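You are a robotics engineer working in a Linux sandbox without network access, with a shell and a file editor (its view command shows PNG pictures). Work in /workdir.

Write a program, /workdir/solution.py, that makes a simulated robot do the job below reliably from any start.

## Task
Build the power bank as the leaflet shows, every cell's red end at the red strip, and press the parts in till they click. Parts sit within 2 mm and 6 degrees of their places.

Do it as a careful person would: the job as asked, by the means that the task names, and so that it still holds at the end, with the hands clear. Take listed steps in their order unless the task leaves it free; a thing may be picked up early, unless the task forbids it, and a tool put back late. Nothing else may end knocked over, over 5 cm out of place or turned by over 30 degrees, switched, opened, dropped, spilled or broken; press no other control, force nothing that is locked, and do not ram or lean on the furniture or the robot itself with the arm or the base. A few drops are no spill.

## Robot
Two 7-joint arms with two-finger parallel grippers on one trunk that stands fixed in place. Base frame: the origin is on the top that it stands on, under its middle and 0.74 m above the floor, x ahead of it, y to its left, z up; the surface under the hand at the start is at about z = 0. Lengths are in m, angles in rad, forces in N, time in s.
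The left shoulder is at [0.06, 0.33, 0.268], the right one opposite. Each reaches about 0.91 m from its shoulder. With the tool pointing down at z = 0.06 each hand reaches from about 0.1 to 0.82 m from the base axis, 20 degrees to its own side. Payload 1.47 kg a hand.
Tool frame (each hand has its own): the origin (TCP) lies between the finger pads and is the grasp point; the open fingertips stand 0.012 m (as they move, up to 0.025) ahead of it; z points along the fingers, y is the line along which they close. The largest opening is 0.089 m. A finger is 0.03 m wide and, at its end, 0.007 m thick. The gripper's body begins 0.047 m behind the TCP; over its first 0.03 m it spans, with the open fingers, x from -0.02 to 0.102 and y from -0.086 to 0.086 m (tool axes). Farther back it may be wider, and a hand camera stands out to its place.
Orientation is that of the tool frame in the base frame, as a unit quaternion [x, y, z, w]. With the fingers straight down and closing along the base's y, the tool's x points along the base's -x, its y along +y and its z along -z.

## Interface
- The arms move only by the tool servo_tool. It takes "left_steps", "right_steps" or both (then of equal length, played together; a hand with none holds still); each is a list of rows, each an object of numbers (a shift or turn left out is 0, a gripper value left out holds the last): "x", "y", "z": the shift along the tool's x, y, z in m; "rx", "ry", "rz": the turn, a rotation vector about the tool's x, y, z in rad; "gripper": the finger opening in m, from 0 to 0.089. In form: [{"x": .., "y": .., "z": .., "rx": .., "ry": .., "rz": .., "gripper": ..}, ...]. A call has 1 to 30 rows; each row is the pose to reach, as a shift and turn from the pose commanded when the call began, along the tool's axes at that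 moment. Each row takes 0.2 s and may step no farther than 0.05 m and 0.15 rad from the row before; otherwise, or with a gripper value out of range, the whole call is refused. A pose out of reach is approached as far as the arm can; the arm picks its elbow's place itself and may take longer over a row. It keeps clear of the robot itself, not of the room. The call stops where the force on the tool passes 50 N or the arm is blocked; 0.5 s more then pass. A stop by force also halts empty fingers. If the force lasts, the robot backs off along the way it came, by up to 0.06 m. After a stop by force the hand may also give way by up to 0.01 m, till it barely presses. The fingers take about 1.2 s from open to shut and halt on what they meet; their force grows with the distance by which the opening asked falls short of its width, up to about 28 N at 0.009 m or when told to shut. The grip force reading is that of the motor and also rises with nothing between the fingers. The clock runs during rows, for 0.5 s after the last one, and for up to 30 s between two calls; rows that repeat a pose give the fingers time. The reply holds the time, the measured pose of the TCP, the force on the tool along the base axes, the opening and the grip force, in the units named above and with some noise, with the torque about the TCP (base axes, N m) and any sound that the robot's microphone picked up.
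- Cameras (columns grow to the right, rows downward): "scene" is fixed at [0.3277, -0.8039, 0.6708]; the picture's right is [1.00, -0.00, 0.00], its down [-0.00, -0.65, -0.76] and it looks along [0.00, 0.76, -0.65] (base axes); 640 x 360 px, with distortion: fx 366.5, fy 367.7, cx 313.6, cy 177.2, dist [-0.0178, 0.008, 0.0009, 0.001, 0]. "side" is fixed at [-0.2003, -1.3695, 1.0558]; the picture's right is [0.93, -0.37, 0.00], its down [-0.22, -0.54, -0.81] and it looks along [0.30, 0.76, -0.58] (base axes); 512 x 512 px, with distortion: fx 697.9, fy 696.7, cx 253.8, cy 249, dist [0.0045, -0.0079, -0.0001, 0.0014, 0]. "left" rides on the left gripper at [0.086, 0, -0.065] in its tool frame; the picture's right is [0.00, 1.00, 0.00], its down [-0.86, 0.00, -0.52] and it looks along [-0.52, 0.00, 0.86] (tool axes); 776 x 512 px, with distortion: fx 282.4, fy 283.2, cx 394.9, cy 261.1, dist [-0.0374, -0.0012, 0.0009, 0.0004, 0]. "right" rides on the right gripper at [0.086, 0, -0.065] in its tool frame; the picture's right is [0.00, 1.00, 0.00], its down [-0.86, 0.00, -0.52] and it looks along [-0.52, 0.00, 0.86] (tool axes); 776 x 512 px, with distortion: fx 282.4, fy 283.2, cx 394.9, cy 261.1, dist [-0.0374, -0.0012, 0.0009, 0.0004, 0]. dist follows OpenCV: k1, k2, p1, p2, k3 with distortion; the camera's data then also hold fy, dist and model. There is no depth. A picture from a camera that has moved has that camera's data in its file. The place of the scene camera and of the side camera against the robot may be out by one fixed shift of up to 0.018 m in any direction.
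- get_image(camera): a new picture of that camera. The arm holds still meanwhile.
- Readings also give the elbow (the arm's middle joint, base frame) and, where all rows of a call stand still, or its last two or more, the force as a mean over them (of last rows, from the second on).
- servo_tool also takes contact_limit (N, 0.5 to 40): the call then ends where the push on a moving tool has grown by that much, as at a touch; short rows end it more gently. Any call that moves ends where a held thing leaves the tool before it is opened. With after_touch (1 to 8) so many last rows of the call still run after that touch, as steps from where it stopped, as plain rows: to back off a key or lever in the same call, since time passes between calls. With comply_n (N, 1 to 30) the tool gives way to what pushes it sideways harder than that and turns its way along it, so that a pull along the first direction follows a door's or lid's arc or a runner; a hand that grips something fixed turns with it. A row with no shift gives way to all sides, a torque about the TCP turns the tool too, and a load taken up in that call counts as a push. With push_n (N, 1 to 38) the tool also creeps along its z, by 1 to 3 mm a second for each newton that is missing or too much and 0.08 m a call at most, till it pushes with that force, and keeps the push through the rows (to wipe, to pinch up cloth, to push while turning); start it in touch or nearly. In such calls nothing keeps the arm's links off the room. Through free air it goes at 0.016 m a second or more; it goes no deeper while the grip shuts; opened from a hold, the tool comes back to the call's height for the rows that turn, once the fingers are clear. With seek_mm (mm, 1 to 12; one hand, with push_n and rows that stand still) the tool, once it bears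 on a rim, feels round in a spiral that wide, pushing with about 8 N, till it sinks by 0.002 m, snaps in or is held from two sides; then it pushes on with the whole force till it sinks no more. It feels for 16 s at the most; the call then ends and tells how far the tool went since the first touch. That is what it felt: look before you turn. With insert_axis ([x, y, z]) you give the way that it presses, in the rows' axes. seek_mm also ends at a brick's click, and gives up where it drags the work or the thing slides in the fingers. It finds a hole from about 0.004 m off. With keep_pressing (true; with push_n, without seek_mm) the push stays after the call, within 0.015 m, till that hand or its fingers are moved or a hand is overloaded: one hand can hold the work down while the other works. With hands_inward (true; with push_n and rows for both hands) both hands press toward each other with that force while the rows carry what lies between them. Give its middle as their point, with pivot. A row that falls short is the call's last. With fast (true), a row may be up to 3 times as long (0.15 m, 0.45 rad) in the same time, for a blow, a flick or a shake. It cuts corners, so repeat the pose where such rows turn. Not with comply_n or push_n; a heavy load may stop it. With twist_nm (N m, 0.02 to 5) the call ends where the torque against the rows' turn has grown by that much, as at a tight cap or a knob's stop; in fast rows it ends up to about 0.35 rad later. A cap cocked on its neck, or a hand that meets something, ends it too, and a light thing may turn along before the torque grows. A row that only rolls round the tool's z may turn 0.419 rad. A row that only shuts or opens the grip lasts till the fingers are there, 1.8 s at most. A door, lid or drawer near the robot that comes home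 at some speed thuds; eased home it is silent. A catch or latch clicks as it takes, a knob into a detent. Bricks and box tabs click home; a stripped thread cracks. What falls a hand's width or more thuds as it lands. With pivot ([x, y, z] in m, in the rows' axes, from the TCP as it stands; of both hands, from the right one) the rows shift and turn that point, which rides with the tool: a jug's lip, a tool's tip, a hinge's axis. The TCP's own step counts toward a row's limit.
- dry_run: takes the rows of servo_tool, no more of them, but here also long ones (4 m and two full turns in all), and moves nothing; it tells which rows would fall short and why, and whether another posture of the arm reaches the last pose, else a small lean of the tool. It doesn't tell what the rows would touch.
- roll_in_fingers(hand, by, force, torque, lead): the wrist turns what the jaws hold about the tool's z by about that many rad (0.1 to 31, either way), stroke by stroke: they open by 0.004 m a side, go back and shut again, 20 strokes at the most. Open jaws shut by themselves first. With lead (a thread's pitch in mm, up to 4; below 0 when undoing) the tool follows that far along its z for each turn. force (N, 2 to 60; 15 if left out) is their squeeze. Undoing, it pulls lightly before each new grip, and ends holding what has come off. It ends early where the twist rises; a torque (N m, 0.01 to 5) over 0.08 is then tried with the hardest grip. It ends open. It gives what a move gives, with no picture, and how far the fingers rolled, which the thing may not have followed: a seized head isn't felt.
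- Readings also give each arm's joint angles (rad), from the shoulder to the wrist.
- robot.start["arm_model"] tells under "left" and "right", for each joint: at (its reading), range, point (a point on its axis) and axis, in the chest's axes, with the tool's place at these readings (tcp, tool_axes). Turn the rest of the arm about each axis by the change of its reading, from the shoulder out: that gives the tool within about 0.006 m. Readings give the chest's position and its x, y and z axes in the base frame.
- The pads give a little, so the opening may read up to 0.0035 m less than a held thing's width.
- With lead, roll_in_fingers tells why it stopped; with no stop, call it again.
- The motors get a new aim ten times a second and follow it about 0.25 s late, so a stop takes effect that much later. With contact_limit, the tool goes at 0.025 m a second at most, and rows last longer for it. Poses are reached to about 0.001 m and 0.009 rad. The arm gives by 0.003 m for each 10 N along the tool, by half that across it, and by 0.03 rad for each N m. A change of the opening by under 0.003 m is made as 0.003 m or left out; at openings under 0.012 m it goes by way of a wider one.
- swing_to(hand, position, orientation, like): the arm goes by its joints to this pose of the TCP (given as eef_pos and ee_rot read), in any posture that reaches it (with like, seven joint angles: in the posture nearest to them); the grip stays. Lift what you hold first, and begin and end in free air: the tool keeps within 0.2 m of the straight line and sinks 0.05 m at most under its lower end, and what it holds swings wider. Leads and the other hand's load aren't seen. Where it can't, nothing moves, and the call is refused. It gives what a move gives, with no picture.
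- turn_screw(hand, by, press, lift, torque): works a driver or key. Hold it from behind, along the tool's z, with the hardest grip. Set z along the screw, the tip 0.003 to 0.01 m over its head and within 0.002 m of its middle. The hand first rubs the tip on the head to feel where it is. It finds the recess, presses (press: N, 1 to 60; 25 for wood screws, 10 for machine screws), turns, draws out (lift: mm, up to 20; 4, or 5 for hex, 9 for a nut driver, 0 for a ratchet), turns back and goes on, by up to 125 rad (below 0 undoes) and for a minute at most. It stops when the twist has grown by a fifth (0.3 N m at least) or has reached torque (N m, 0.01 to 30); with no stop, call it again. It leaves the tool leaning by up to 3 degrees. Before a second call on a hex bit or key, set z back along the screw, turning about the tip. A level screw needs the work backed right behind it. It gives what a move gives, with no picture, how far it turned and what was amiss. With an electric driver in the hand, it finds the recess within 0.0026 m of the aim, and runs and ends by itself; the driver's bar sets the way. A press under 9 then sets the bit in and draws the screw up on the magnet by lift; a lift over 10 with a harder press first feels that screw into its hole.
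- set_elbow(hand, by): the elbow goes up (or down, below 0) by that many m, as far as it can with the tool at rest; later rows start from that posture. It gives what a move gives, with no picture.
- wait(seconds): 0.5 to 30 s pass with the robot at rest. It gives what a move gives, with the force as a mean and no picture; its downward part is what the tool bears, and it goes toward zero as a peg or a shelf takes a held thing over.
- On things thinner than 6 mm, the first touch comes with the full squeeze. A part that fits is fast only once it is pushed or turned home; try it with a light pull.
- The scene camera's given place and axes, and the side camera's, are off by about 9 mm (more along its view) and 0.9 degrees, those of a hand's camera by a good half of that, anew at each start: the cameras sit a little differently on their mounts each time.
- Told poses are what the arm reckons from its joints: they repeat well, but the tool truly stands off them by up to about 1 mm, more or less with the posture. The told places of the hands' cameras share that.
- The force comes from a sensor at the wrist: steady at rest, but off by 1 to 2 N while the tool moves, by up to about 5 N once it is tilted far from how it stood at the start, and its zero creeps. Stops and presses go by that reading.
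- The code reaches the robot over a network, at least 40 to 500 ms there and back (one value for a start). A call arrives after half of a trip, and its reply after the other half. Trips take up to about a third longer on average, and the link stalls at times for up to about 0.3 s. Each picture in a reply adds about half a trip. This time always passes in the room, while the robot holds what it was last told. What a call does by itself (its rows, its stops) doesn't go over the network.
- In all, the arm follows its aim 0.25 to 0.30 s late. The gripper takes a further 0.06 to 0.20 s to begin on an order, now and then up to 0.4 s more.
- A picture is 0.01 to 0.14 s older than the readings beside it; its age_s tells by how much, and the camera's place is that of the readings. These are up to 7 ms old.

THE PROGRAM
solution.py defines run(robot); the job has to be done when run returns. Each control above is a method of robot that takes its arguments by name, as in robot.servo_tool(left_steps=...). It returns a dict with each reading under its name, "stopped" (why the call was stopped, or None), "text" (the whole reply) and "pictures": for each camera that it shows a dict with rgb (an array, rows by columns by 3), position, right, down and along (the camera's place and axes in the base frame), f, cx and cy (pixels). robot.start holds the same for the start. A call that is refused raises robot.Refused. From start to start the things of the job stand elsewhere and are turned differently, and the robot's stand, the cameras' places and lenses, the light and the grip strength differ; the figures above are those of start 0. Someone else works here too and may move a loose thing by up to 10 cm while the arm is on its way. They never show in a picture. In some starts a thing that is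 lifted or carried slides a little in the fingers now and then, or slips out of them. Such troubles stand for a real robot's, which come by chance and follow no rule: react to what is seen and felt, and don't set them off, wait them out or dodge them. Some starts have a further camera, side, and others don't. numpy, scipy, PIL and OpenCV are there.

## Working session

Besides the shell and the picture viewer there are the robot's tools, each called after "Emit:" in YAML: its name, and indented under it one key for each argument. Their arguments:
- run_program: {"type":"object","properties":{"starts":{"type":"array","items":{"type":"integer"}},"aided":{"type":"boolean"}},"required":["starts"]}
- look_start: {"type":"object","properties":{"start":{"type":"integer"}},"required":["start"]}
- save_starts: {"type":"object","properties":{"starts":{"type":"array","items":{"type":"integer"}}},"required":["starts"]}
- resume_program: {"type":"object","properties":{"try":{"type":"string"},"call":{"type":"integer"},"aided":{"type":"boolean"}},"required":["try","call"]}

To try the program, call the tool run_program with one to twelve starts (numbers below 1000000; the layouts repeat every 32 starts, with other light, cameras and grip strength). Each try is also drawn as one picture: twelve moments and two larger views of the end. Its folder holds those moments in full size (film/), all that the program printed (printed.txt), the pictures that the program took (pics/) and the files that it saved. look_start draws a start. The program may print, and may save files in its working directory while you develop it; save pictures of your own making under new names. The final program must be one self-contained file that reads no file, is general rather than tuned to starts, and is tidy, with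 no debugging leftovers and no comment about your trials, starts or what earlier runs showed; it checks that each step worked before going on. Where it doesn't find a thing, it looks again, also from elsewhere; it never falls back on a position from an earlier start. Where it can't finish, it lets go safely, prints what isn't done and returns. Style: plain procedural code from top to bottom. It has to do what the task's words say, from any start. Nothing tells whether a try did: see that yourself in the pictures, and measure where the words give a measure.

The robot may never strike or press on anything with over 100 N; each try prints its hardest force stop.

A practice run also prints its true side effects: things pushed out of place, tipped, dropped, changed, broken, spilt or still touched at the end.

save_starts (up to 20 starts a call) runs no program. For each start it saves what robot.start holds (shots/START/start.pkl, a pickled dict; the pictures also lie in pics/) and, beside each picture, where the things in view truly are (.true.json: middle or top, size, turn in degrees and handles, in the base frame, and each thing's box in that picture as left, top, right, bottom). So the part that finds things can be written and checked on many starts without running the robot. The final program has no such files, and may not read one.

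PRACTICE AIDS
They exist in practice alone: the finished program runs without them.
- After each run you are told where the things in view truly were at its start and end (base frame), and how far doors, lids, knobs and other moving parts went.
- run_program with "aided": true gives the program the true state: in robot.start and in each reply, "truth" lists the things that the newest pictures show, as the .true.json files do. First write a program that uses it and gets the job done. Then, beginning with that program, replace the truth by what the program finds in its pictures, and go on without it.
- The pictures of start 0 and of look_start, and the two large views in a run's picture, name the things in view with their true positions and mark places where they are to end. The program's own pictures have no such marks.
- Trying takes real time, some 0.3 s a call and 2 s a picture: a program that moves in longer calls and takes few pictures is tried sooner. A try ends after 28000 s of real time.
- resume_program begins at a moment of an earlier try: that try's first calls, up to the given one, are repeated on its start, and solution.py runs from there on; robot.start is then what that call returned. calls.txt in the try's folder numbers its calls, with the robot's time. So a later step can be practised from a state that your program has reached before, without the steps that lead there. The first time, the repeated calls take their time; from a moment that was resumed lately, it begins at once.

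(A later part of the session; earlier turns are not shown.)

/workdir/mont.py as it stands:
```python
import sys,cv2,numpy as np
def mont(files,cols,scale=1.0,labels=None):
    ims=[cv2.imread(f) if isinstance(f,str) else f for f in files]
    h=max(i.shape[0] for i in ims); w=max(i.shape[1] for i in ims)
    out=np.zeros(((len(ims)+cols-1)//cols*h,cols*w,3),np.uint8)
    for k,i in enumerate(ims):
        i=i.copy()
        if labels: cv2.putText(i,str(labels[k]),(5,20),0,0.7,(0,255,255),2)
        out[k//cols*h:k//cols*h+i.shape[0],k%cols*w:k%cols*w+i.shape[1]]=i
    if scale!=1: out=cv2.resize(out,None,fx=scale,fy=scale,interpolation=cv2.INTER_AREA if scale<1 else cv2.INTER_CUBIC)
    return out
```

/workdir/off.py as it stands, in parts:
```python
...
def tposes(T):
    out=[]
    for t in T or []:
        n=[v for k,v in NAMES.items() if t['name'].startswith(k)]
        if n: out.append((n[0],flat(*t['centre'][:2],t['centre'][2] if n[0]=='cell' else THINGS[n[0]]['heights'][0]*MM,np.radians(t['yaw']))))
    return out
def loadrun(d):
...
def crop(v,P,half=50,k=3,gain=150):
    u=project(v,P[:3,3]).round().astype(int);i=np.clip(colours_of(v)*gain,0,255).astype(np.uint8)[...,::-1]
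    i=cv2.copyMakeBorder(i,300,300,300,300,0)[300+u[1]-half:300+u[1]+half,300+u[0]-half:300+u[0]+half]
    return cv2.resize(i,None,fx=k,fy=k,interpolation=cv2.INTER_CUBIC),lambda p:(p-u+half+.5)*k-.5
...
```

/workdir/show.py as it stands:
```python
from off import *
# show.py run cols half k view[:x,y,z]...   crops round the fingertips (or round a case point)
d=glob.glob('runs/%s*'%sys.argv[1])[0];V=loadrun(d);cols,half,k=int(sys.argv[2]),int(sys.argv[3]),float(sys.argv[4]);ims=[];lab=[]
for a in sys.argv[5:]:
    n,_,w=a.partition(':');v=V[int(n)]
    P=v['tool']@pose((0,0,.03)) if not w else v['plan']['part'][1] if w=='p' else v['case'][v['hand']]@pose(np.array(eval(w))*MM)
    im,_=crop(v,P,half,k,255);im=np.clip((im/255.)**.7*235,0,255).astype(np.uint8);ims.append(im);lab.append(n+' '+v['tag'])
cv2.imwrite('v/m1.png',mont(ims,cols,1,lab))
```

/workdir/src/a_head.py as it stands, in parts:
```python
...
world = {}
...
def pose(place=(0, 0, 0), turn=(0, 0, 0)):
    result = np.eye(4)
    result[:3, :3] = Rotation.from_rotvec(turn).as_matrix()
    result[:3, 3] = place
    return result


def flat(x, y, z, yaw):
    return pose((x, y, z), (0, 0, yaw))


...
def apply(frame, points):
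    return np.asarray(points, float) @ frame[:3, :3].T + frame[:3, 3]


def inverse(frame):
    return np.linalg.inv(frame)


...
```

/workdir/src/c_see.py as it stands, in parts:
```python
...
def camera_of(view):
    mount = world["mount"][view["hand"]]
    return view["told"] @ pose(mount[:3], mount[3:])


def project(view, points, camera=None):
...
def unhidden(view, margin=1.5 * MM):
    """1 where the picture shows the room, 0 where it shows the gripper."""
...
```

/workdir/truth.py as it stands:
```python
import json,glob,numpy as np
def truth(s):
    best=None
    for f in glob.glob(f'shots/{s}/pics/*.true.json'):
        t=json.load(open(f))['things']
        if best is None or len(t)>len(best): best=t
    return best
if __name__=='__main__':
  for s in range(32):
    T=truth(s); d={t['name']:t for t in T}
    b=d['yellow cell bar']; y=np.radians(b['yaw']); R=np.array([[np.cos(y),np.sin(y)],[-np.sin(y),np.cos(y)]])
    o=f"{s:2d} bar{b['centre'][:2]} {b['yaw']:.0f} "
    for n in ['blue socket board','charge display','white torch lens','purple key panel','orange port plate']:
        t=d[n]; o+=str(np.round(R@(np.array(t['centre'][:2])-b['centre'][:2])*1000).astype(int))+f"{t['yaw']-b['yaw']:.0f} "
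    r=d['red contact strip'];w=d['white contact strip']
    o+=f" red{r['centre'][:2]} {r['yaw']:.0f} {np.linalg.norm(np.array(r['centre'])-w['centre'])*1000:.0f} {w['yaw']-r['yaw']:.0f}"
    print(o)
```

```bash
cd /workdir; f(){ echo == $1; tail -$2 runs/026_start$1/notes.txt | cut -c1-150; }; f 3 12; f 4 9; f 6 9; f 12 25
```

```text
== 3
  after true [ 0.2 -0.8  1.8] -0 tilt 0
plan display call 157 t313 right cost 1.1 w 28 p0  [ 260.  -262.5   18. ] r210 tw-2.3 lean -0.11 0.09
  close 0.035 [ 256.5 -262.9   18.2] -109 s0.91 true [ 0.3 -0.4 -0.2] -0 tilt 0;
plan display call 163 t320 right cost 0.9 w 28 p1  [ 256.5 -262.9   18.2] r207 tw-2.2 lean 0.00 0.00
  close 0.035 [ 256.5 -262.9   18.8] -108 s0.97 true [ 0.2 -0.5 -0.8] -1 tilt 0;
plan display call 170 t341 right cost 0.4 w 28 p1  [ 256.5 -262.9   18.8] r207 tw-2.2 lean 0.00 0.00
  case 0 [0. 0. 0. 0.] view 34
  held [ 5.   0.5 -2.   0.  -0.2  0. ] s0.42 op 28.1 true [-0.1  0.3 -1. ] -0 tilt 2
  in [0. 0.] above 2.9 [ 0.1 -0.5  3.4 -0. ] call 182
  in [0.  0.7] above 2.3 [-0.1  1.3  2.8 -0. ] call 185
  press display True proud 1.4 then 0.4 F 30 clicks 0
  after true [-0.8  2.2  2. ] 1 tilt 2
== 4
  after true [-1.  -0.7  0. ] 0 tilt 
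plan cell call 677 t1031 left cost 2.3 w 18.4 p1  [118. 194.  12.] r148 tw-0.0 lean 0.01 0.14
  close 0.035 [117.2 189.7   8.4] 17 s1.00 true [0.2 1.3 0.6] 1 tilt ;
plan cell call 684 t1039 left cost 1.6 w 18.4 p1  [117.2 189.7   8.4] r152 tw-0.1 lean 0.01 0.14
  case 2 [-0.6  0.1  0.2 -0.1] view 98
  held [ 0.3 -0.   1.   0.6  0.  -0.1] s0.72 op 18.0 true [-0.1  1.8  0.7] 0 tilt 
  in [0. 0.] above 1.3 [-0.2  0.5 17.3  0.2] call 696
  press cell True proud 12.6 then 12.6 F 0 clicks 0
  after true [1.2 1.3 8. ] 3 tilt 
== 6
plan cell call 450 t664 left cost 3.0 w 18.4 p-1  [198. 298.  12.] r142 tw0.2 lean -0.02 0.14
  close 0.035 [196.9 295.9  11.5] -93 s0.83 true [ 0.8  3.1 -0.5] 0 tilt ;
plan cell call 459 t686 left cost 1.9 w 18.4 p-1  [196.9 295.9  11.5] r141 tw0.2 lean -0.03 0.14
!! 465 left left hand out of reach, approached as far as the arm can: row 2 (row 2: the arm would meet the robot's body; short by 0.007 m and 0.0 rad)
  case 4 [-0.9 -0.5 -0.1 -0.1] view 68
  held [-0.4 -0.   0.5  0.3  0.   0.1] s0.53 op 18.1 true [0.9 3.5 0.3] 1 tilt 
  in [0. 0.] above 0.3 [-0.4  0.1 14.7 -0.1] call 471
  press cell True proud 11.8 then 11.8 F 0 clicks 0
  after true [0.5 2.8 8. ] 4 tilt 
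== 12
  case 3 [-1.1 -0.1  0.  -0.2] view 28
  held [ 0.5  0.2 -0.4 -0.   0.3 -0.1] s1.00 op 39.2 true [ 0.9 -0.7  0.5] -1 tilt 0
  in [0. 0.] above 11.2 [ 0.3  0.1 11.7 -0.1] call 141
  in [0.  0.7] above 11.3 [-0.2  1.  11.8 -0.1] call 144
  in [ 0.  -0.7] above 11.1 [-0.3 -0.4 11.6 -0.1] call 147
  in [0.9 0. ] above 11.4 [ 0.6 -0.1 11.9  0. ] call 150
  in [-0.9  0. ] above 11.3 [-1.6  0.4 11.8 -0. ] call 153
  in [0.  1.4] above 11.2 [-0.2  1.8 11.7  0. ] call 156
  in [ 0.  -1.4] above 11.5 [ 0.1 -0.8 12.   0. ] call 159
  in [1.8 0. ] above 4.4 [ 2.6  0.3  4.9 -0. ] call 162
  in [1.8 0.7] above 4.7 [2.5 0.5 5.2 0. ] call 165
  in [ 1.8 -0.7] above 11.1 [ 1.6 -0.5 11.6  0. ] call 168
  in [2.7 0. ] above 4.6 [2.6 0.3 5.1 0. ] call 171
  in [0.9 0. ] above 11.2 [ 1.1  0.1 11.7  0. ] call 174
  in [1.8 1.4] above 5.5 [ 2.3  1.6  6.  -0. ] call 177
  in [ 1.8 -1.4] above 4.2 [ 2.4 -1.2  4.7 -0. ] call 180
  in [3.6 0. ] above 7.7 [ 3.6  0.1  8.2 -0.1] call 183
  lost 0.0348 [ 320.8 -100.8  110.4]
plan board None
plan board None
plan board call 237 t407 left cost 1.3 w 39 p0  [464.  681.   22.5] r536 tw-2.5 lean 0.00 0.00
  close 0.035
  close 0.13 [349.1 801.9  22.6] -90 s0.39 true [908.  -26.2   3.7] 0 tilt 0;
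plan board None
plan board None
```

```bash
cd /workdir; tail -n +9 runs/026_start1/notes.txt | cut -c1-150 | head -32; echo; grep -A14 'call 659\|call 66[0-9] ' runs/026_start4/notes.txt | head -3; grep -A12 'view 98' runs/026_start4/log.txt | cut -c1-190
```

```text
  in [0.  0.7] above -0.1 [-0.1 -0.4  3.9  0.1] call 81
  press red strip True proud -0.2 then -0.5 F 10 clicks 0
  after true [-0.2 -0.6  0.5] 1 tilt 0
plan white strip call 91 t181 left cost 1.3 w 4 p-1  [404. 580.  21.] r425 tw0.9 lean 0.00 0.00
  close 0.035 [403.9 580.2  20.7] 89 s1.00 true [-0.2  0.9  0.8] 1 tilt 0;
plan white strip call 98 t197 left cost 0.4 w 4 p-1  [403.9 580.2  20.7] r425 tw0.9 lean 0.00 0.00
  case 15 [ 0.5 -0.   0.3 -0. ] view 24
  held [-3.8  0.6  0.3 -0.   0.1 -0.1] s0.46 op 4.1 true [0.3 0.1 1.1] -0 tilt 1
  in [0. 0.] above 5.7 [ 0.2 -0.1  9.7  0.4] call 110
  in [0.  0.7] above 10.1 [-1.1 -0.4 14.1 -0.2] call 113
  in [ 0.  -0.7] above 7.0 [-0.   1.1 11.   0.2] call 116
  in [0.9 0. ] above 6.8 [-0.3  0.  10.8  0.2] call 119
  in [-0.9  0. ] above 6.5 [ 1.2  0.3 10.5  0. ] call 122
  in [0.  1.4] above 10.0 [-0.1 -1.1 14.   0. ] call 125
  in [ 0.  -1.4] above 7.0 [-0.3  1.5 11.   0. ] call 128
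  in [1.8 0. ] above 9.6 [-2.1 -0.  13.6  0. ] call 131
  in [-1.8  0. ] above 6.9 [ 2.3 -0.1 10.9  0. ] call 134
  case 15 [-0.  -0.3  0.3  0. ] view 25
  held [-2.2  0.5  0.2 -0.   0.1 -0.2] s0.48 op 4.1 true [ 0.8 -0.   0.7] -0 tilt 0
  in [0. 0.] above 6.6 [-0.5  0.1 10.6  0. ] call 141
  in [0.  0.7] above 9.8 [ 0.6 -0.5 13.8  0. ] call 144
  in [ 0.  -0.7] above 7.4 [ 0.2  0.4 11.4  0. ] call 147
  in [0.9 0. ] above 6.6 [-0.9  0.4 10.6  0. ] call 150
  in [-0.9  0. ] above 6.0 [ 1.   0.7 10.  -0.2] call 153
  in [0.  1.4] above 10.2 [-0.1 -1.5 14.2  0. ] call 156
  in [ 0.  -1.4] above 6.5 [ 0.1  1.2 10.5 -0.1] call 159
  in [1.8 0. ] above 9.4 [-1.7  0.6 13.4  0. ] call 162
  in [-1.8  0. ] above 7.2 [ 2.2  0.5 11.2  0. ] call 165
  case 14 [ 0.3  0.1  0.4 -0. ] view 26
  held [-3.1  0.5  0.2 -0.   0.   0. ] s0.43 op 4.1 true [ 0.9 -0.3  0.9] -0 tilt 0
  in [0. 0.] above 7.0 [ 0.  -0.1 11.   0. ] call 172
  in [0.  0.7] above 10.0 [ 0.  -0.5 14.   0. ] call 175

 view 98 left cell
  case 2 [-0.6  0.1  0.2 -0.1] view 98
  held [ 0.3 -0.   1.   0.6  0.  -0.1] s0.72 op 18.0 true [-0.1  1.8  0.7] 0 tilt 
 mv 694 l t1054 at [317.3 -55.6 110.1] miss [ 0.3  0.2  0.1  2.1 -3.6  3.3] F [ 0.7 -0.1  0. ] op 18.0    q 1.8 0.8 -1.2 1.7 -2.4 -1.1 0.4
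 mv 695 l t1055 at [317.1 -55.2  70.5] miss [ 0.1  0.6  0.   2.1 -3.6  3.3] F [0.8 0.3 0.2] op 18.0    q 1.7 0.9 -1.1 1.7 -2.3 -1.0 0.4
 mv 696 l t1056 at [317.4 -55.6  62.5] miss [ 0.4  0.2  1.3  2.1 -5.6  3.3] F [-0.3  0.1  1.8] op 18.0 {'contact_limit': 4}   q 1.7 0.9 -1.1 1.7 -2.3 -1.0 0.4
  in [0. 0.] above 1.3 [-0.2  0.5 17.3  0.2] call 696
 mv 697 l t1058 at [317.5 -55.9  61.4] miss [ 0.4 -0.2 -0.1 -0.3 -0.4  2.5] F [ 0.4 -0.1  0.3] op 28.1    q 1.7 0.9 -1.1 1.7 -2.3 -1.0 0.4
 mv 698 l t1059 at [317.2 -55.4  82.8] miss [ 0.   0.4  0.3 -0.4 -0.4  4. ] F [0.5 0.1 0.1] op 28.1    q 1.7 0.9 -1.1 1.7 -2.3 -1.0 0.4
 mv 699 l t1060 at [317.2 -55.8  92.3] miss [ 0.  -0.1  0.1 -0.2 -0.3  1.2] F [ 0.2 -0.5  0.4] op 28.1    q 1.8 0.9 -1.1 1.7 -2.3 -1.0 0.4
 mv 701 l t1061 at [321.4 -55.4  92.1] miss [ 0.7  0.4 -0.1  2.   4.  -1.9] F [0.9 0.2 0.7] op 28.1    q 1.6 0.9 -1.1 1.6 -2.3 -1.2 0.3
 mv 702 l t1062 at [321.1 -55.5  91.8] miss [ 0.2  0.2 -0.4  1.6  3.2 -1.5] F [0.7 0.1 0.7] op 0.0    q 1.6 0.9 -1.1 1.6 -2.3 -1.2 0.3
 mv 703 l t1063 at [321.2 -55.4  69.8] miss [ 0.5  0.4  0.6 -2.  -2.  -1.9] F [ 0.8 -0.1  3.1] op 0.0    q 1.6 0.9 -1.0 1.6 -2.3 -1.1 0.3
 mv 704 l t1064 at [320.9 -56.   69.8] miss [ 0.2 -0.2 17.6 -2.   0.  -1.9] F [0.2 0.  1.9] op 0.0 {'contact_limit': 3} STOP  q 1.6 0.9 -1.0 1.6 -2.3 -1.1 0.3
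```

```bash
cd /workdir; export OMP_NUM_THREADS=1; python3 show.py 026_start4 3 100 2 98 99:35,0,24; cp v/m1.png v/a.png; python3 show.py 026_start6 3 100 2 68 69:14,0,24; cp v/m1.png v/b.png; python3 show.py 026_start3 3 50 4 34 35:86,0,30; cp v/m1.png v/c.png; python3 show.py 026_start12 3 100 2 28 ; python3 -c "
import cv2,numpy as np
a,b,c,d=[cv2.imread('v/%s.png'%k) for k in ('a','b','c','m1')]
cv2.imwrite('v/m1.png',np.vstack([np.hstack([a[:,:800],b[:,:800]]),np.hstack([c[:,:800],d[:,:800]])]))"
```

```text
(no output)
```

View /workdir/v/m1.png

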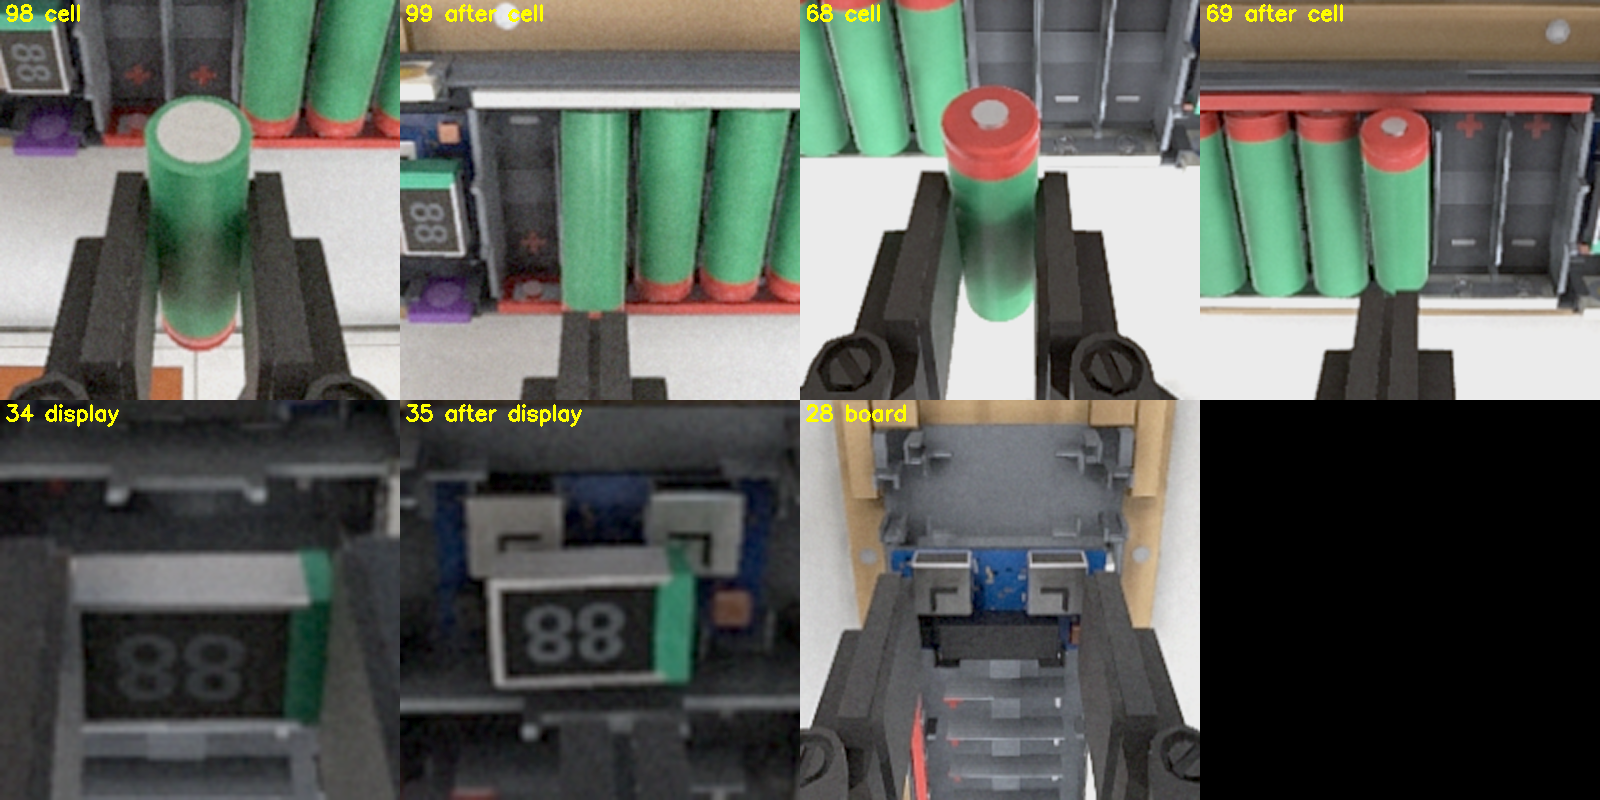

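```bash
cd /workdir; cat > st.py <<'E'
import sys,glob,re,collections
rows=collections.defaultdict(list)
for pat in sys.argv[2:]:
  for d in sorted(glob.glob('runs/%s*'%pat)):
    name=None;cur=None
    for l in open(d+'/notes.txt'):
        m=re.match(r'plan (.*?) call \d+ t\d+ (\w+) cost \S+ w (\S+) p(\S+)',l)
        if m: name=m[1];tag='%s %s w%s p%s'%(d.split('start')[1],m[2][0],m[3],m[4])
        m=re.match(r'  case (\d+) \[(.*?)\]',l)
        if m: cur=[tag,'n'+m[1],'[%s]'%' '.join(m[2].split())];rows[name].append(cur)
        m=re.match(r'  held \[(.*?)\] s(\S+)',l)
        if m: v=m[1].split();cur.append('h[%s %s %s] s%s |'%(v[0],v[2],v[5],m[2]))
        m=re.match(r'  in \[.*?\] above (\S+) \[(.*?)\]',l)
        if m: v=m[2].split();cur.append('(%s,%s)%s'%(v[0],v[1],v[2]))
        m=re.match(r'  press .* proud (\S+) then (\S+) F (\d+) clicks (\d)',l)
        if m and cur: cur.append('P%s F%s c%s'%(m[1],m[3],m[4]))
for n in sys.argv[1].split(','):
    n=n.replace('_',' ');print('==',n)
    for r in rows[n]: print(' '.join(r)[:200])
E
python3 st.py red_strip,white_strip,board,display 024 026
```

```text
== red strip
0 l w4 p0 n14 [0.2 0.5 0.1 0.] h[-0.2 -0.1 -0.] s1.00 | (0.1,0.4)4.8 P0.1 F10 c0
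23 r w4 p0 n14 [-0.3 -0.2 -0. -0.] h[0.1 -0.3 -0.] s0.94 | (-0.7,0.2)11. (0.4,0.8)4.5 P0.0 F10 c0
30 l w4 p0 n14 [0.7 0.1 0.1 -0.] h[-0.8 0.1 0.3] s1.00 | (-0.1,0.6)4.7 P0.4 F10 c0
9 r w4 p0 n14 [0.6 0.4 -0.2 -0.] h[0.6 -0. 0.2] s1.00 | (-0.2,0.2)14.5 (0.1,-0.4)4.6 P0.2 F10 c0
1 l w4 p0 n12 [-0.2 -0.1 0.1 -0.] h[0.3 0.4 -0.] s0.52 | (-0.1,0.9)13.9 (-0.1,-0.4)3.9 P-0.2 F10 c0
10 l w4 p0 n15 [-0.3 0.3 -0.1 0.1] h[0.8 0.3 0.] s0.50 | (0.2,0.2)13.7 (0.2,0.)13.8 (0.4,1.3)13.7 (-1.4,-0.7)13.5 (0.9,0.6)13.5 (0.1,-1.5)9.7 (-0.2,-2.1)10.1 (-0.3,-0.3)14. (-1.5,-1.7)11. (0.7,-1.2)9.
10 l w4 p0 n14 [-0.2 -0.4 -0.2 -0.2] h[0.2 0.8 -0.4] s0.75 | (0.4,-0.3)4. P-0.1 F10 c0
11 r w4 p0 n12 [-0.1 0. 0.1 -0.1] h[0.2 0.1 -0.2] s1.00 | (-0.8,0.5)10.8 (0.4,0.3)9.3 (0.3,-0.5)9.6 (1.,0.4)5.4 P-0.2 F10 c0
12 l w4 p0 n13 [0.1 -0. -0. 0.1] h[0.5 0.3 0.2] s0.87 | (0.2,0.4)5.3 P-0.2 F10 c0
13 l w4 p0 n15 [0.3 0.5 -0.3 0.] h[-0.3 1.2 0.7] s0.92 | (0.3,0.6)15.4 (-0.,-0.5)7.3 P0.6 F10 c0
14 r w4 p0 n15 [-0.1 0.2 0.2 -0.] h[0.1 0.4 0.2] s1.00 | (-0.2,1.)14.8 (0.1,1.)14.9 (0.1,-0.4)5.7 P-0.2 F10 c0
2 l w4 p0 n14 [0.1 -0.3 0.4 0.] h[-0.7 0. 0.1] s0.88 | (0.3,0.5)4. P-0.3 F10 c0
3 l w4 p0 n12 [0. 0.3 -0. 0.1] h[-0.3 0.5 0.1] s1.00 | (0.,0.2)6.2 P-0.7 F10 c0
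4 l w4 p0 n13 [-0.1 0.1 0.1 -0.] h[-0. -0. -0.5] s0.61 | (0.3,1.)15.1 (-0.1,0.2)14.2 (0.6,1.)14.8 (-0.6,0.2)14.7 (1.2,0.4)14.7 (0.4,-1.)14.3 (0.8,1.5)15.1 (-1.6,-0.1)14.8 (2.1,-0.1)14.
4 l w4 p0 n14 [-0. 0.3 -0. 0.1] h[-0. -0. -0.5] s0.61 | (0.3,0.6)15. (0.3,-0.7)14.7 (0.1,0.9)15. (-1.,0.4)15. (1.1,0.6)15.3 (0.1,-1.3)13.8 (0.7,2.2)15. (-1.9,-0.6)13.4 (2.5,0.7)15.1
4 l w4 p0 n13 [0.2 -0.2 -0. -0.1] h[-0. 0. -0.4] s0.61 | (0.4,0.)14.8 (-0.1,-0.4)13.5 (0.2,0.7)15.3 (-0.5,-0.4)14. (0.7,-0.2)14. (0.4,-0.8)13.8 (0.2,2.1)15.1 (-1.4,-0.)13.8 (2.1,-0.1)13.9
4 l w4 p0 n13 [-0.1 0. -0.1 0.] h[-1.2 -0.1 -0.4] s0.79 | (0.3,-0.5)3.6 P-0.3 F10 c0
5 l w4 p0 n14 [-0.4 0.1 -0. 0.] h[0.4 -0.1 -0.4] s1.00 | (0.1,0.2)4. P-0.1 F10 c0
6 l w4 p0 n8 [-0. 0. 0.1 0.] h[0.6 0.5 0.] s1.00 | (-0.1,-0.1)4.4 P-0.7 F10 c0
8 r w4 p0 n15 [-0.1 -0.1 0.2 -0.1] h[0.5 -0.6 0.] s1.00 | (-0.2,-0.2)11.5 (-0.,0.9)11.1 (0.1,0.1)10.7 (0.8,-0.2)3.4 P-0.1 F10 c0
== white strip
0 l w4 p0 n14 [-0. -0. 0.1 -0.1] h[-0.3 -0.1 0.1] s0.89 | (-0.4,0.4)4.9 P-0.1 F10 c0
23 l w4 p0 n15 [-0.3 0. 0.1 0.] h[0.5 0.3 -0.4] s0.78 | (-0.3,-0.4)4. P-0.3 F10 c0
30 l w4 p0 n15 [-0.7 -0.1 -0. 0.] h[-0.5 0.4 0.3] s0.91 | (-0.2,0.4)5.1 P0.1 F10 c0
9 r w4 p0 n16 [-1. -0.1 0.2 -0.] h[-0.1 1.1 0.3] s0.95 | (-0.1,-0.2)5.7 P0.3 F10 c0
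1 l w4 p-1 n15 [0.5 -0. 0.3 -0.] h[-3.8 0.3 -0.1] s0.46 | (0.2,-0.1)9.7 (-1.1,-0.4)14.1 (-0.,1.1)11. (-0.3,0.)10.8 (1.2,0.3)10.5 (-0.1,-1.1)14. (-0.3,1.5)11. (-2.1,-0.)13.6 (2.3,-0.1)10.9
1 l w4 p-1 n15 [-0. -0.3 0.3 0.] h[-2.2 0.2 -0.2] s0.48 | (-0.5,0.1)10.6 (0.6,-0.5)13.8 (0.2,0.4)11.4 (-0.9,0.4)10.6 (1.,0.7)10. (-0.1,-1.5)14.2 (0.1,1.2)10.5 (-1.7,0.6)13.4 (2.2,0.5)11.2
1 l w4 p-1 n14 [0.3 0.1 0.4 -0.] h[-3.1 0.2 0.] s0.43 | (0.,-0.1)11. (0.,-0.5)14. (0.2,1.)10.9 (-0.7,0.1)10.3 (0.8,0.3)10.2 (-0.1,-1.5)14.5 (-0.1,1.5)10.5 (-1.9,-0.3)13.8 (1.9,0.)11.4
10 l w4 p-1 n13 [0.7 0.3 -0.1 0.] h[0.7 0.4 -0.4] s0.75 | (0.3,-0.4)10.5 (0.2,-0.5)10.8 (-0.2,1.1)11.7 (-0.4,0.1)11.9 (0.6,0.4)11.8 (0.4,-1.)4.6 P-0.4 F10 c0
11 l w4 p0 n14 [-0.7 0.7 0.7 0.2] h[-0.4 0.7 -0.2] s0.78 | (0.3,0.1)5.7 P-0.1 F10 c0
12 l w4 p0 n13 [-0.1 0.1 0.1 -0.1] h[-0.5 0.4 0.1] s1.00 | (0.2,0.4)4. P-0.2 F10 c0
13 l w4 p0 n15 [-0.8 0.1 0.3 -0.1] h[0.2 0.3 0.4] s0.91 | (-0.4,0.1)10.5 (-0.,-0.4)4.9 P0.4 F10 c0
14 r w4 p0 n15 [-0.5 0.2 0.2 0.] h[-0.1 0.7 0.] s0.96 | (0.3,-0.7)10.8 (-0.5,0.2)11.8 (0.3,-0.3)10.4 (0.7,-0.)10.7 (-1.,0.4)11.5 (-0.2,1.6)11.6 (0.2,-1.9)14.8 (2.,-0.1)11.2 (-2.2,0.8)14.3
14 r w4 p0 n15 [0.2 -0.7 0.2 0.1] h[0.4 0.1 0.] s0.96 | (0.6,0.)5.5 P-0.2 F10 c0
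2 l w4 p0 n14 [0.2 0.3 0.2 -0.1] h[-0.9 -0.1 0.2] s0.96 | (0.4,0.6)11. (-0.,-0.1)11.8 (0.2,0.8)11.1 (-0.8,0.3)4.4 P-0.4 F10 c0
3 l w4 p0 n13 [0.3 -0.4 0.2 -0.2] h[0.4 1. -0.1] s0.75 | (0.1,0.4)10.1 (0.,0.4)8.7 (0.2,0.5)5.9 P-0.6 F10 c0
4 l w4 p0 n15 [0.6 -0.1 0.6 -0.] h[-4.6 3. 0.3] s0.61 | (0.,-0.1)9.7 (-0.1,-0.5)9.6 (-0.5,0.)13.2 (-0.8,0.8)11.7 (1.4,-0.4)10.9 (-0.,-1.3)9.7 (0.1,2.)14.2 (-2.1,-0.2)11.7 (3.2,0.4)10.6
4 l w4 p0 n16 [-0.3 -0.5 0.3 -0.] h[0.1 0.9 -0.3] s0.74 | (-0.7,0.)10.4 (-0.1,-0.6)5. P-0.3 F10 c0
5 l w4 p0 n15 [0.8 0.1 0.2 -0.1] h[0.1 -0. -0.4] s0.89 | (0.5,0.7)4. P-0.1 F10 c0
6 l w4 p0 n15 [0. -0.1 0.2 -0.1] h[-0.1 0.3 -0.] s0.94 | (0.1,0.3)5. P-0.2 F10 c0
8 r w4 p0 n15 [0.1 0.2 0. 0.1] h[0.3 0.2 0.] s0.95 | (0.4,-0.4)6.3 P-0.2 F10 c0
== board
0 r w39 p1 n1 [-0.3 0.7 0. 0.] h[0.4 -0.7 0.] s1.00 | (0.1,0.5)9.5 (0.2,0.4)1.5 P1.0 F22 c1
23 r w39 p-1 n2 [0.4 -0.1 -0. 0.1] h[0.2 0.1 -0.] s0.96 | (-0.,0.3)1.6 P1.0 F14 c1
30 r w39 p-1 n12 [0.2 -0.6 -0.2 0.] h[-0.1 0.3 -0.1] s1.00 | (0.,0.)1.3 P1.0 F14 c1
9 r w39 p0 n12 [0.4 -0.3 0.1 0.] h[-0. 0.8 0.] s1.00 | (0.,-0.)1.6 P1.4 F22 c1
10 l w39 p-1 n10 [-0.3 0.4 -0.2 0.1] h[0. 0.2 0.] s1.00 | (0.5,0.3)4.1 (0.2,-0.7)1.1 P1.1 F22 c1
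11 r w39 p1 n2 [0.2 0.2 0. 0.1] h[0.8 1.1 0.] s0.96 | (-0.1,0.1)12. (0.6,1.2)11.6 (-0.2,-0.4)12.1 (0.5,-0.1)4.2 (0.2,0.2)4.1 (0.8,-0.5)4.2 (1.8,-0.2)5.2 (0.,0.5)12. (0.2,1.4)12.2 (0.3,-1.3)12.3 (3.1,-
11 r w39 p1 n2 [0.2 0.7 -0. -0.7] h[0.5 0.6 -0.] s1.00 | (-0.5,0.7)12.9 (-0.2,0.8)13.1 (-0.4,-0.6)12.8 (1.1,-0.1)12.6 (-0.6,-0.4)13.1 (-0.4,1.1)13.1 (0.1,-1.5)12.7 (1.6,-0.3)5.6 (1.5,0.6)5.5 (1.7,-0.9
11 r w39 p1 n2 [-0.2 -0.7 0.1 0.7] h[0.2 0.8 -0.] s1.00 | (0.,0.4)14. (-0.3,0.7)13.7 (-0.1,-0.5)13.9 (0.5,0.1)13.6 (-1.1,0.6)13.9 (-0.3,1.6)13.7 (0.1,-1.5)13.7 (1.6,-0.)5.2 (1.1,0.6)13.7 (1.5,-0.7)3.4
11 r w39 p1 n2 [-0.2 -0.1 0. -0.] h[0.4 1.2 -0.] s1.00 | (0.4,0.1)2.1 P0.8 F14 c1
12 r w39 p0 n3 [-1.1 -0.1 0. -0.2] h[0.5 -0.4 -0.1] s1.00 | (0.3,0.1)11.7 (-0.2,1.)11.8 (-0.3,-0.4)11.6 (0.6,-0.1)11.9 (-1.6,0.4)11.8 (-0.2,1.8)11.7 (0.1,-0.8)12. (2.6,0.3)4.9 (2.5,0.5)5.2 (1.6,-0.5)1
13 l w39 p0 n2 [0.8 -1.9 -0. 0.1] h[0.5 0.3 0.] s0.93 | (0.3,0.1)2.6 P1.8 F22 c1
14 r w39 p0 n2 [0.1 -0.1 -0. 0.] h[0.6 0.3 0.] s1.00 | (0.,0.3)1.1 P1.0 F14 c1
2 r w39 p1 n2 [0.2 -0.3 0. 0.] h[0.2 -0.5 0.] s1.00 | (-0.6,0.1)2.8 P0.9 F14 c1
3 r w39 p0 n1 [0.6 0.3 0.1 -1.1] h[0.5 -0.2 -0.] s0.96 | (-0.2,-0.7)1.5 P0.7 F14 c1
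4 r w39 p-1 n12 [0.8 0.9 -0.2 0.1] h[0.1 0.9 -0.] s1.00 | (-0.3,0.5)2.2 P1.0 F14 c1
5 l w39 p0 n12 [-0.2 0.9 -0.1 0.1] h[-0.1 -0.3 -0.1] s1.00 | (-0.8,-0.2)4.4 (0.5,-1.1)4.5 (0.3,0.3)1.1 P1.2 F14 c1
6 l w39 p0 n1 [-0.2 0.1 0. 0.] h[0. 0.3 0.] s1.00 | (0.3,-0.2)4.8 (-0.2,1.2)1.2 P0.4 F22 c1
8 r w39 p1 n2 [-0.5 0.8 0. 0.1] h[0.4 -0.2 0.] s0.96 | (-0.1,-0.1)1.1 P0.9 F14 c1
== display
0 r w28 p1 n1 [-0.2 0.5 0. 0.] h[0.7 -7.5 0.1] s0.38 | (-0.6,-0.)0.7 P1.1 F30 c0
30 r w28 p-1 n18 [-0.2 0.1 -0.1 0.] h[-0.4 0.2 0.] s0.63 | (-0.1,-0.2)1.4 P30.0 F0 c0
9 r w28 p0 n12 [-0. -0.3 0. -0.] h[0. 1.3 0.] s0.59 | (-0.,-0.)0.5 P1.7 F22 c1
10 l w28 p-1 n11 [0.3 0.3 -0.2 0.] h[-0.3 0.7 0.1] s0.70 | (-0.5,-0.1)1.5 P1.5 F22 c1
11 r w28 p1 n2 [0. -0.1 -0. 0.] h[-0. 0.5 0.] s0.39 | (0.3,-0.1)0.9 P1.1 F14 c1
13 r w28 p1 n2 [-0.2 1.2 -0.1 -0.9] h[0.1 -0.4 0.] s0.42 | (-0.1,-0.)2. P1.2 F22 c1
14 r w28 p0 n2 [0.2 0.1 0. -0.1] h[-0.1 0.4 -0.] s0.60 | (0.2,-0.2)1. P1.2 F22 c1
2 r w28 p1 n2 [-0. 0. -0. -0.1] h[0.1 -0.1 -0.1] s0.62 | (-0.2,0.1)1.5 P1.1 F22 c1
3 r w28 p1 n0 [0. 0. 0. 0.] h[5. -2. 0.] s0.42 | (0.1,-0.5)3.4 (-0.1,1.3)2.8 P1.4 F30 c0
4 r w28 p1 n2 [-0.5 -0.1 0. -0.1] h[0.5 2.6 0.1] s0.75 | (0.1,0.1)2.1 P1.1 F14 c1
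5 r w28 p0 n10 [0.4 0.5 -0. -0.] h[0.1 1.4 -0.] s0.63 | (-0.9,0.1)1.5 P1.3 F22 c1
6 l w28 p0 n1 [0.1 0.3 0. 0.] h[0.2 0.2 -0.] s0.65 | (0.6,0.5)1.7 P0.7 F30 c0
8 r w28 p1 n2 [0.1 -0.2 -0. -0.1] h[0.2 -0.3 0.] s0.54 | (0.2,0.)1.2 P1.2 F14 c1
```

```bash
cd /workdir; export OMP_NUM_THREADS=1; python3 show.py 026_start6 3 55 4.5 10:-103,35,22 11:-103,35,22 12:-103,35,22 9:66,35,22 11:66,35,22 12:66,35,22
```

```text
(no output)
```

View /workdir/v/m1.png

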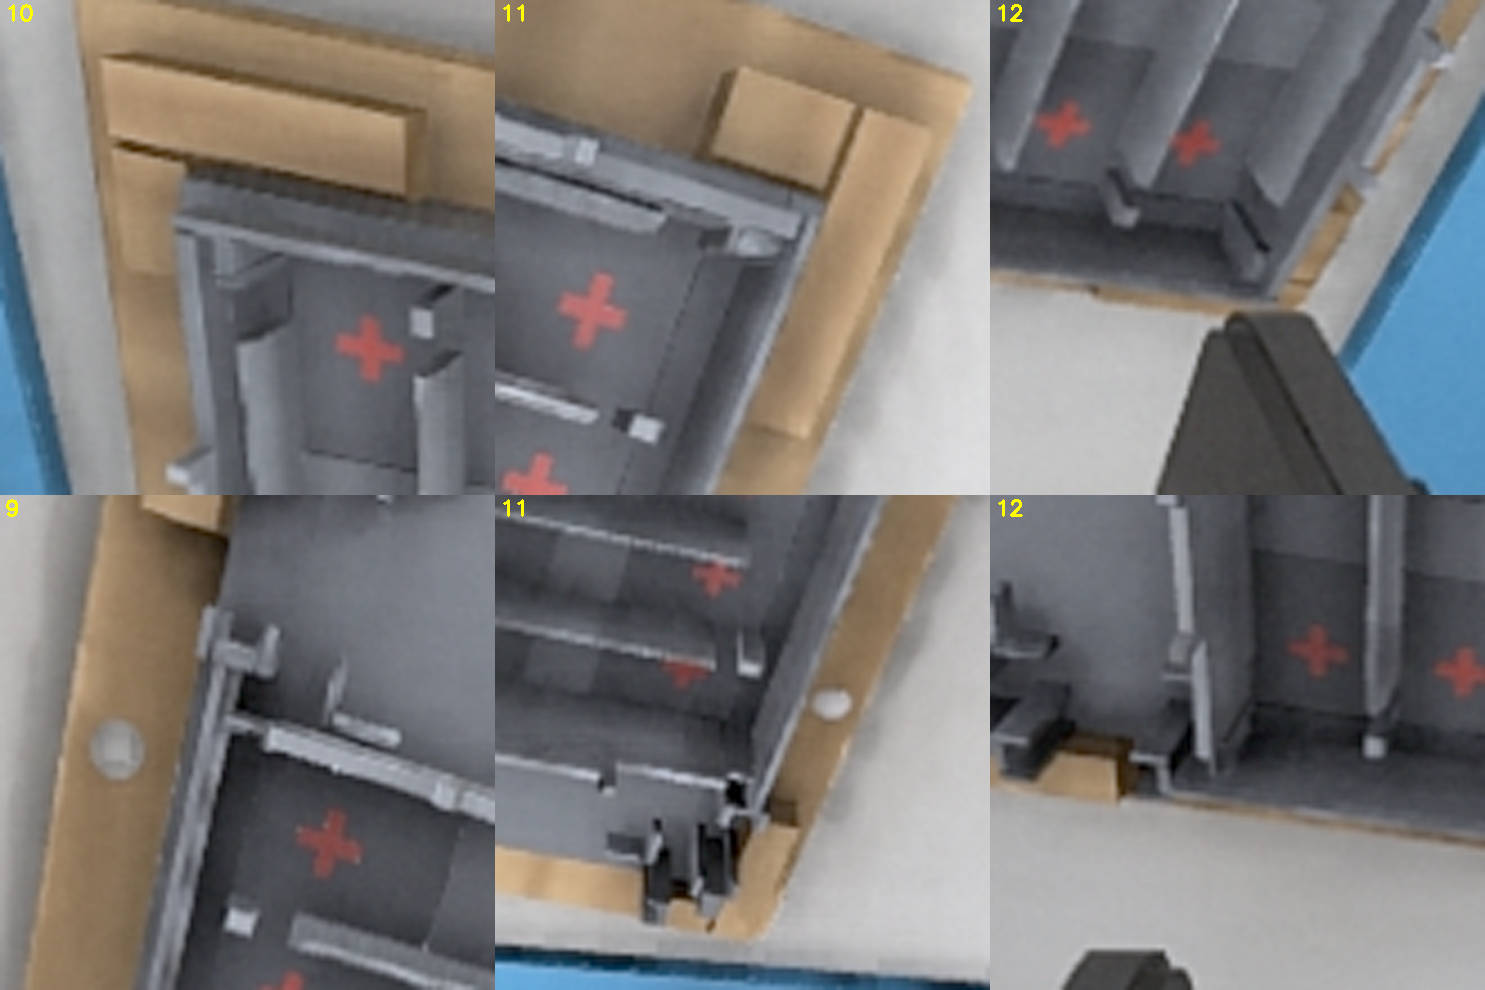

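```bash
cd /workdir; export OMP_NUM_THREADS=1; grep -A22 'plan key' runs/026_start11/notes.txt | cut -c1-140 | head -18; cat > faces.py <<'E'
from off import *
# best views of each broad face of the thin parts at their supply places
out={}
for d in sorted(glob.glob('runs/026_*'))[:9]:
    V=loadrun(d)
    for v in V[8:]:
        if not v['truth']: continue
        world['mount'][v['hand']]=v['mount']
        for n,P in tposes(v['truth']):
            if n in('cell','board','display'): continue
            if n!='bar' and abs([t for t in v['truth'] if np.allclose(t['centre'][:2],P[:2,3])][0]['centre'][2]-.0135)>.002: continue
            C=P@pose((0,0,-.009 if n!='bar' else 0));eye=apply(inverse(C),camera_of(v)[:3,3]);ax=0 if n=='plate' else 1
            u=project(v,C[:3,3])
            if not(60<u[0]<716 and 60<u[1]<330) or unhidden(v,.006)[int(u[1]),int(u[0])]<1: continue
            s=abs(eye[ax])/np.linalg.norm(eye)**3;k=(n,eye[ax]>0)
            if s>out.get(k,(0,))[0]: out[k]=(s,crop(v,C,40,4.5,190)[0],d[-2:])
    del V
ks=sorted(out);cv2.imwrite('v/m1.png',mont([out[k][1] for k in ks],4,1,['%s %s %s'%(k[0],'+' if k[1] else '-',out[k][2]) for k in ks]))
E
python3 faces.py; ls v
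```

```text
plan key call 416 t635 right cost 0.6 w 4 p1  [ 123.5 -594.    23. ] r272 tw-0.6 lean 0.00 0.00
  close 0.035 [ 122.3 -594.5   22.3] 71 s1.00 true [-0.6  0.1  1.2] -0 tilt 0;
plan key call 422 t640 right cost 0.2 w 4 p1  [ 122.3 -594.5   22.3] r272 tw-0.6 lean 0.00 0.00
!! 429 right  stopped in row 3 (right hand): the held thing left the tool; the commanded pose is now the measured one
  lost 0.0 [ 122.5 -594.1  115.7]
plan key None
plan key call 454 t681 right cost 0.5 w 4 p1  [ 111.5 -559.5   23. ] r235 tw0.1 lean 0.00 0.00
  close 0.035 [ 111.7 -560.4   22.4] 107 s0.96 true [-0.6 -0.1  1.1] 0 tilt 180;
plan key call 461 t698 right cost 0.2 w 4 p1  [ 111.7 -560.4   22.4] r236 tw0.1 lean 0.00 0.00
  case 2 [-1.3  1.2  0.1 -1.4] view 59
  held [-0.2  0.   3.8 -0.   0.1 -0. ] s0.14 op 4.1 true [-0.   0.1  0.3] -0 tilt 179
  in [0. 0.] above 5.1 [ 0.7 -0.3  7.7  0.1] call 473
  in [0.  0.7] above 10.8 [-0.5  0.7 13.4  0.1] call 476
  in [ 0.  -0.7] above 10.7 [-0.2 -0.7 13.3  0.1] call 479
  in [0.9 0. ] above 0.4 [0.9 0.1 3.  0.1] call 482
  press key True proud -0.1 then -0.7 F 10 clicks 0
  after true [ 0.9 -0.1  0.5] -0 tilt 180
plan cell call 492 t739 right cost 0.8 w 65 p1  [258.  50.  12.] r428 tw-2.5 lean 0.00 0.00
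a.jpg
a.png
b.jpg
b.png
c.png
col.png
depth.npz
lay.png
layall.png
m.png
m1.png
```

View /workdir/v/m1.png

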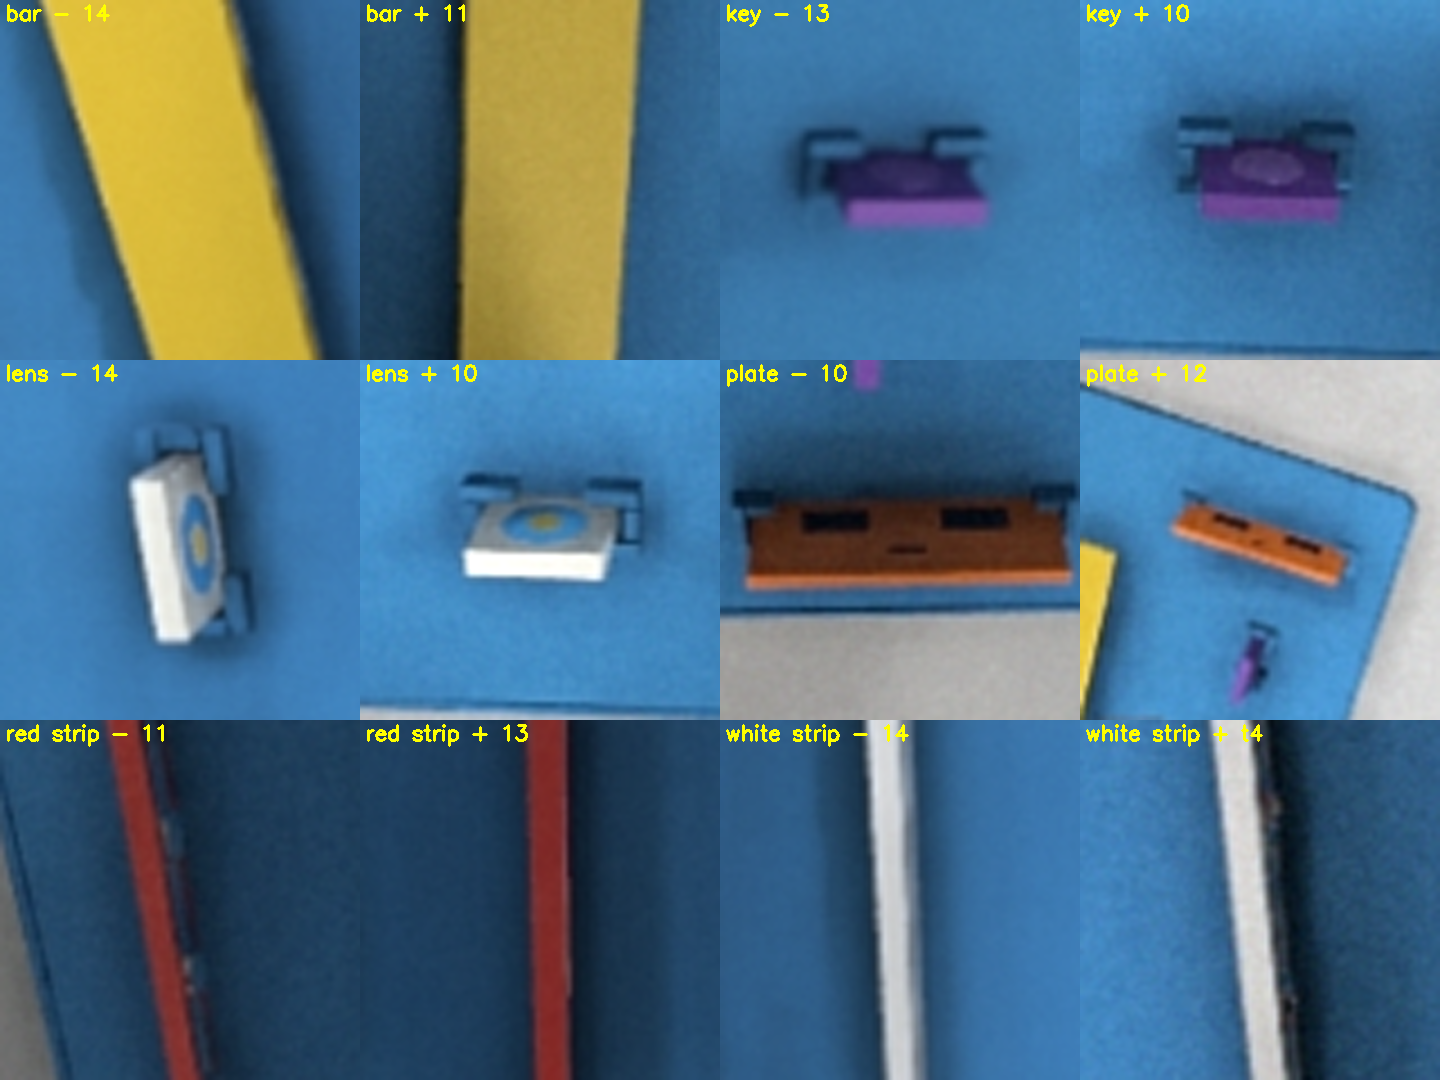

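```bash
cd /workdir; export OMP_NUM_THREADS=1; cat > faces2.py <<'E'
from off import *
out={}
for d in sorted(glob.glob('runs/026_*'))[:10]:
    V=loadrun(d)
    for v in V:
        if not v['truth']: continue
        if v['mount'].any(): world['mount'][v['hand']]=v['mount']
        for t in v['truth']:
            if 'strip' not in t['name'] or t['centre'][2]>.02: continue
            for off in (-.06,0,.06):
                C=flat(*t['centre'],np.radians(t['yaw']))@pose((off,0,0));eye=apply(inverse(C),camera_of(v)[:3,3])
                u=project(v,C[:3,3])
                if not(60<u[0]<716 and 60<u[1]<330) or unhidden(v,.006)[int(u[1]),int(u[0])]<1: continue
                s=abs(eye[1])/np.linalg.norm(eye)**3;k=(t['name'][:3],eye[1]>0)
                if s>out.get(k,(0,))[0]: out[k]=(s,crop(v,C,70,3,190)[0],d[-2:])
    del V
ks=sorted(out);cv2.imwrite('v/m1.png',mont([out[k][1] for k in ks],4,1,['%s %s %s'%(k[0],'+' if k[1] else '-',out[k][2]) for k in ks]))
E
python3 faces2.py; ls runs | head -30; grep -l leaflet *.py
```

```text
003_start7
004_start7
005_start7
006_start7
007_start7
008_start8
009_start7
010_start7
011_start7
012_start7
013_start7
014_start7
015_start7
016_start24
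016_start25
018_start26
019_start0
019_start1
019_start13
019_start15
019_start20
019_start23
019_start24
019_start30
019_start5
019_start8
019_start9
020_start8
021_start7
022_start7
solution.py
```

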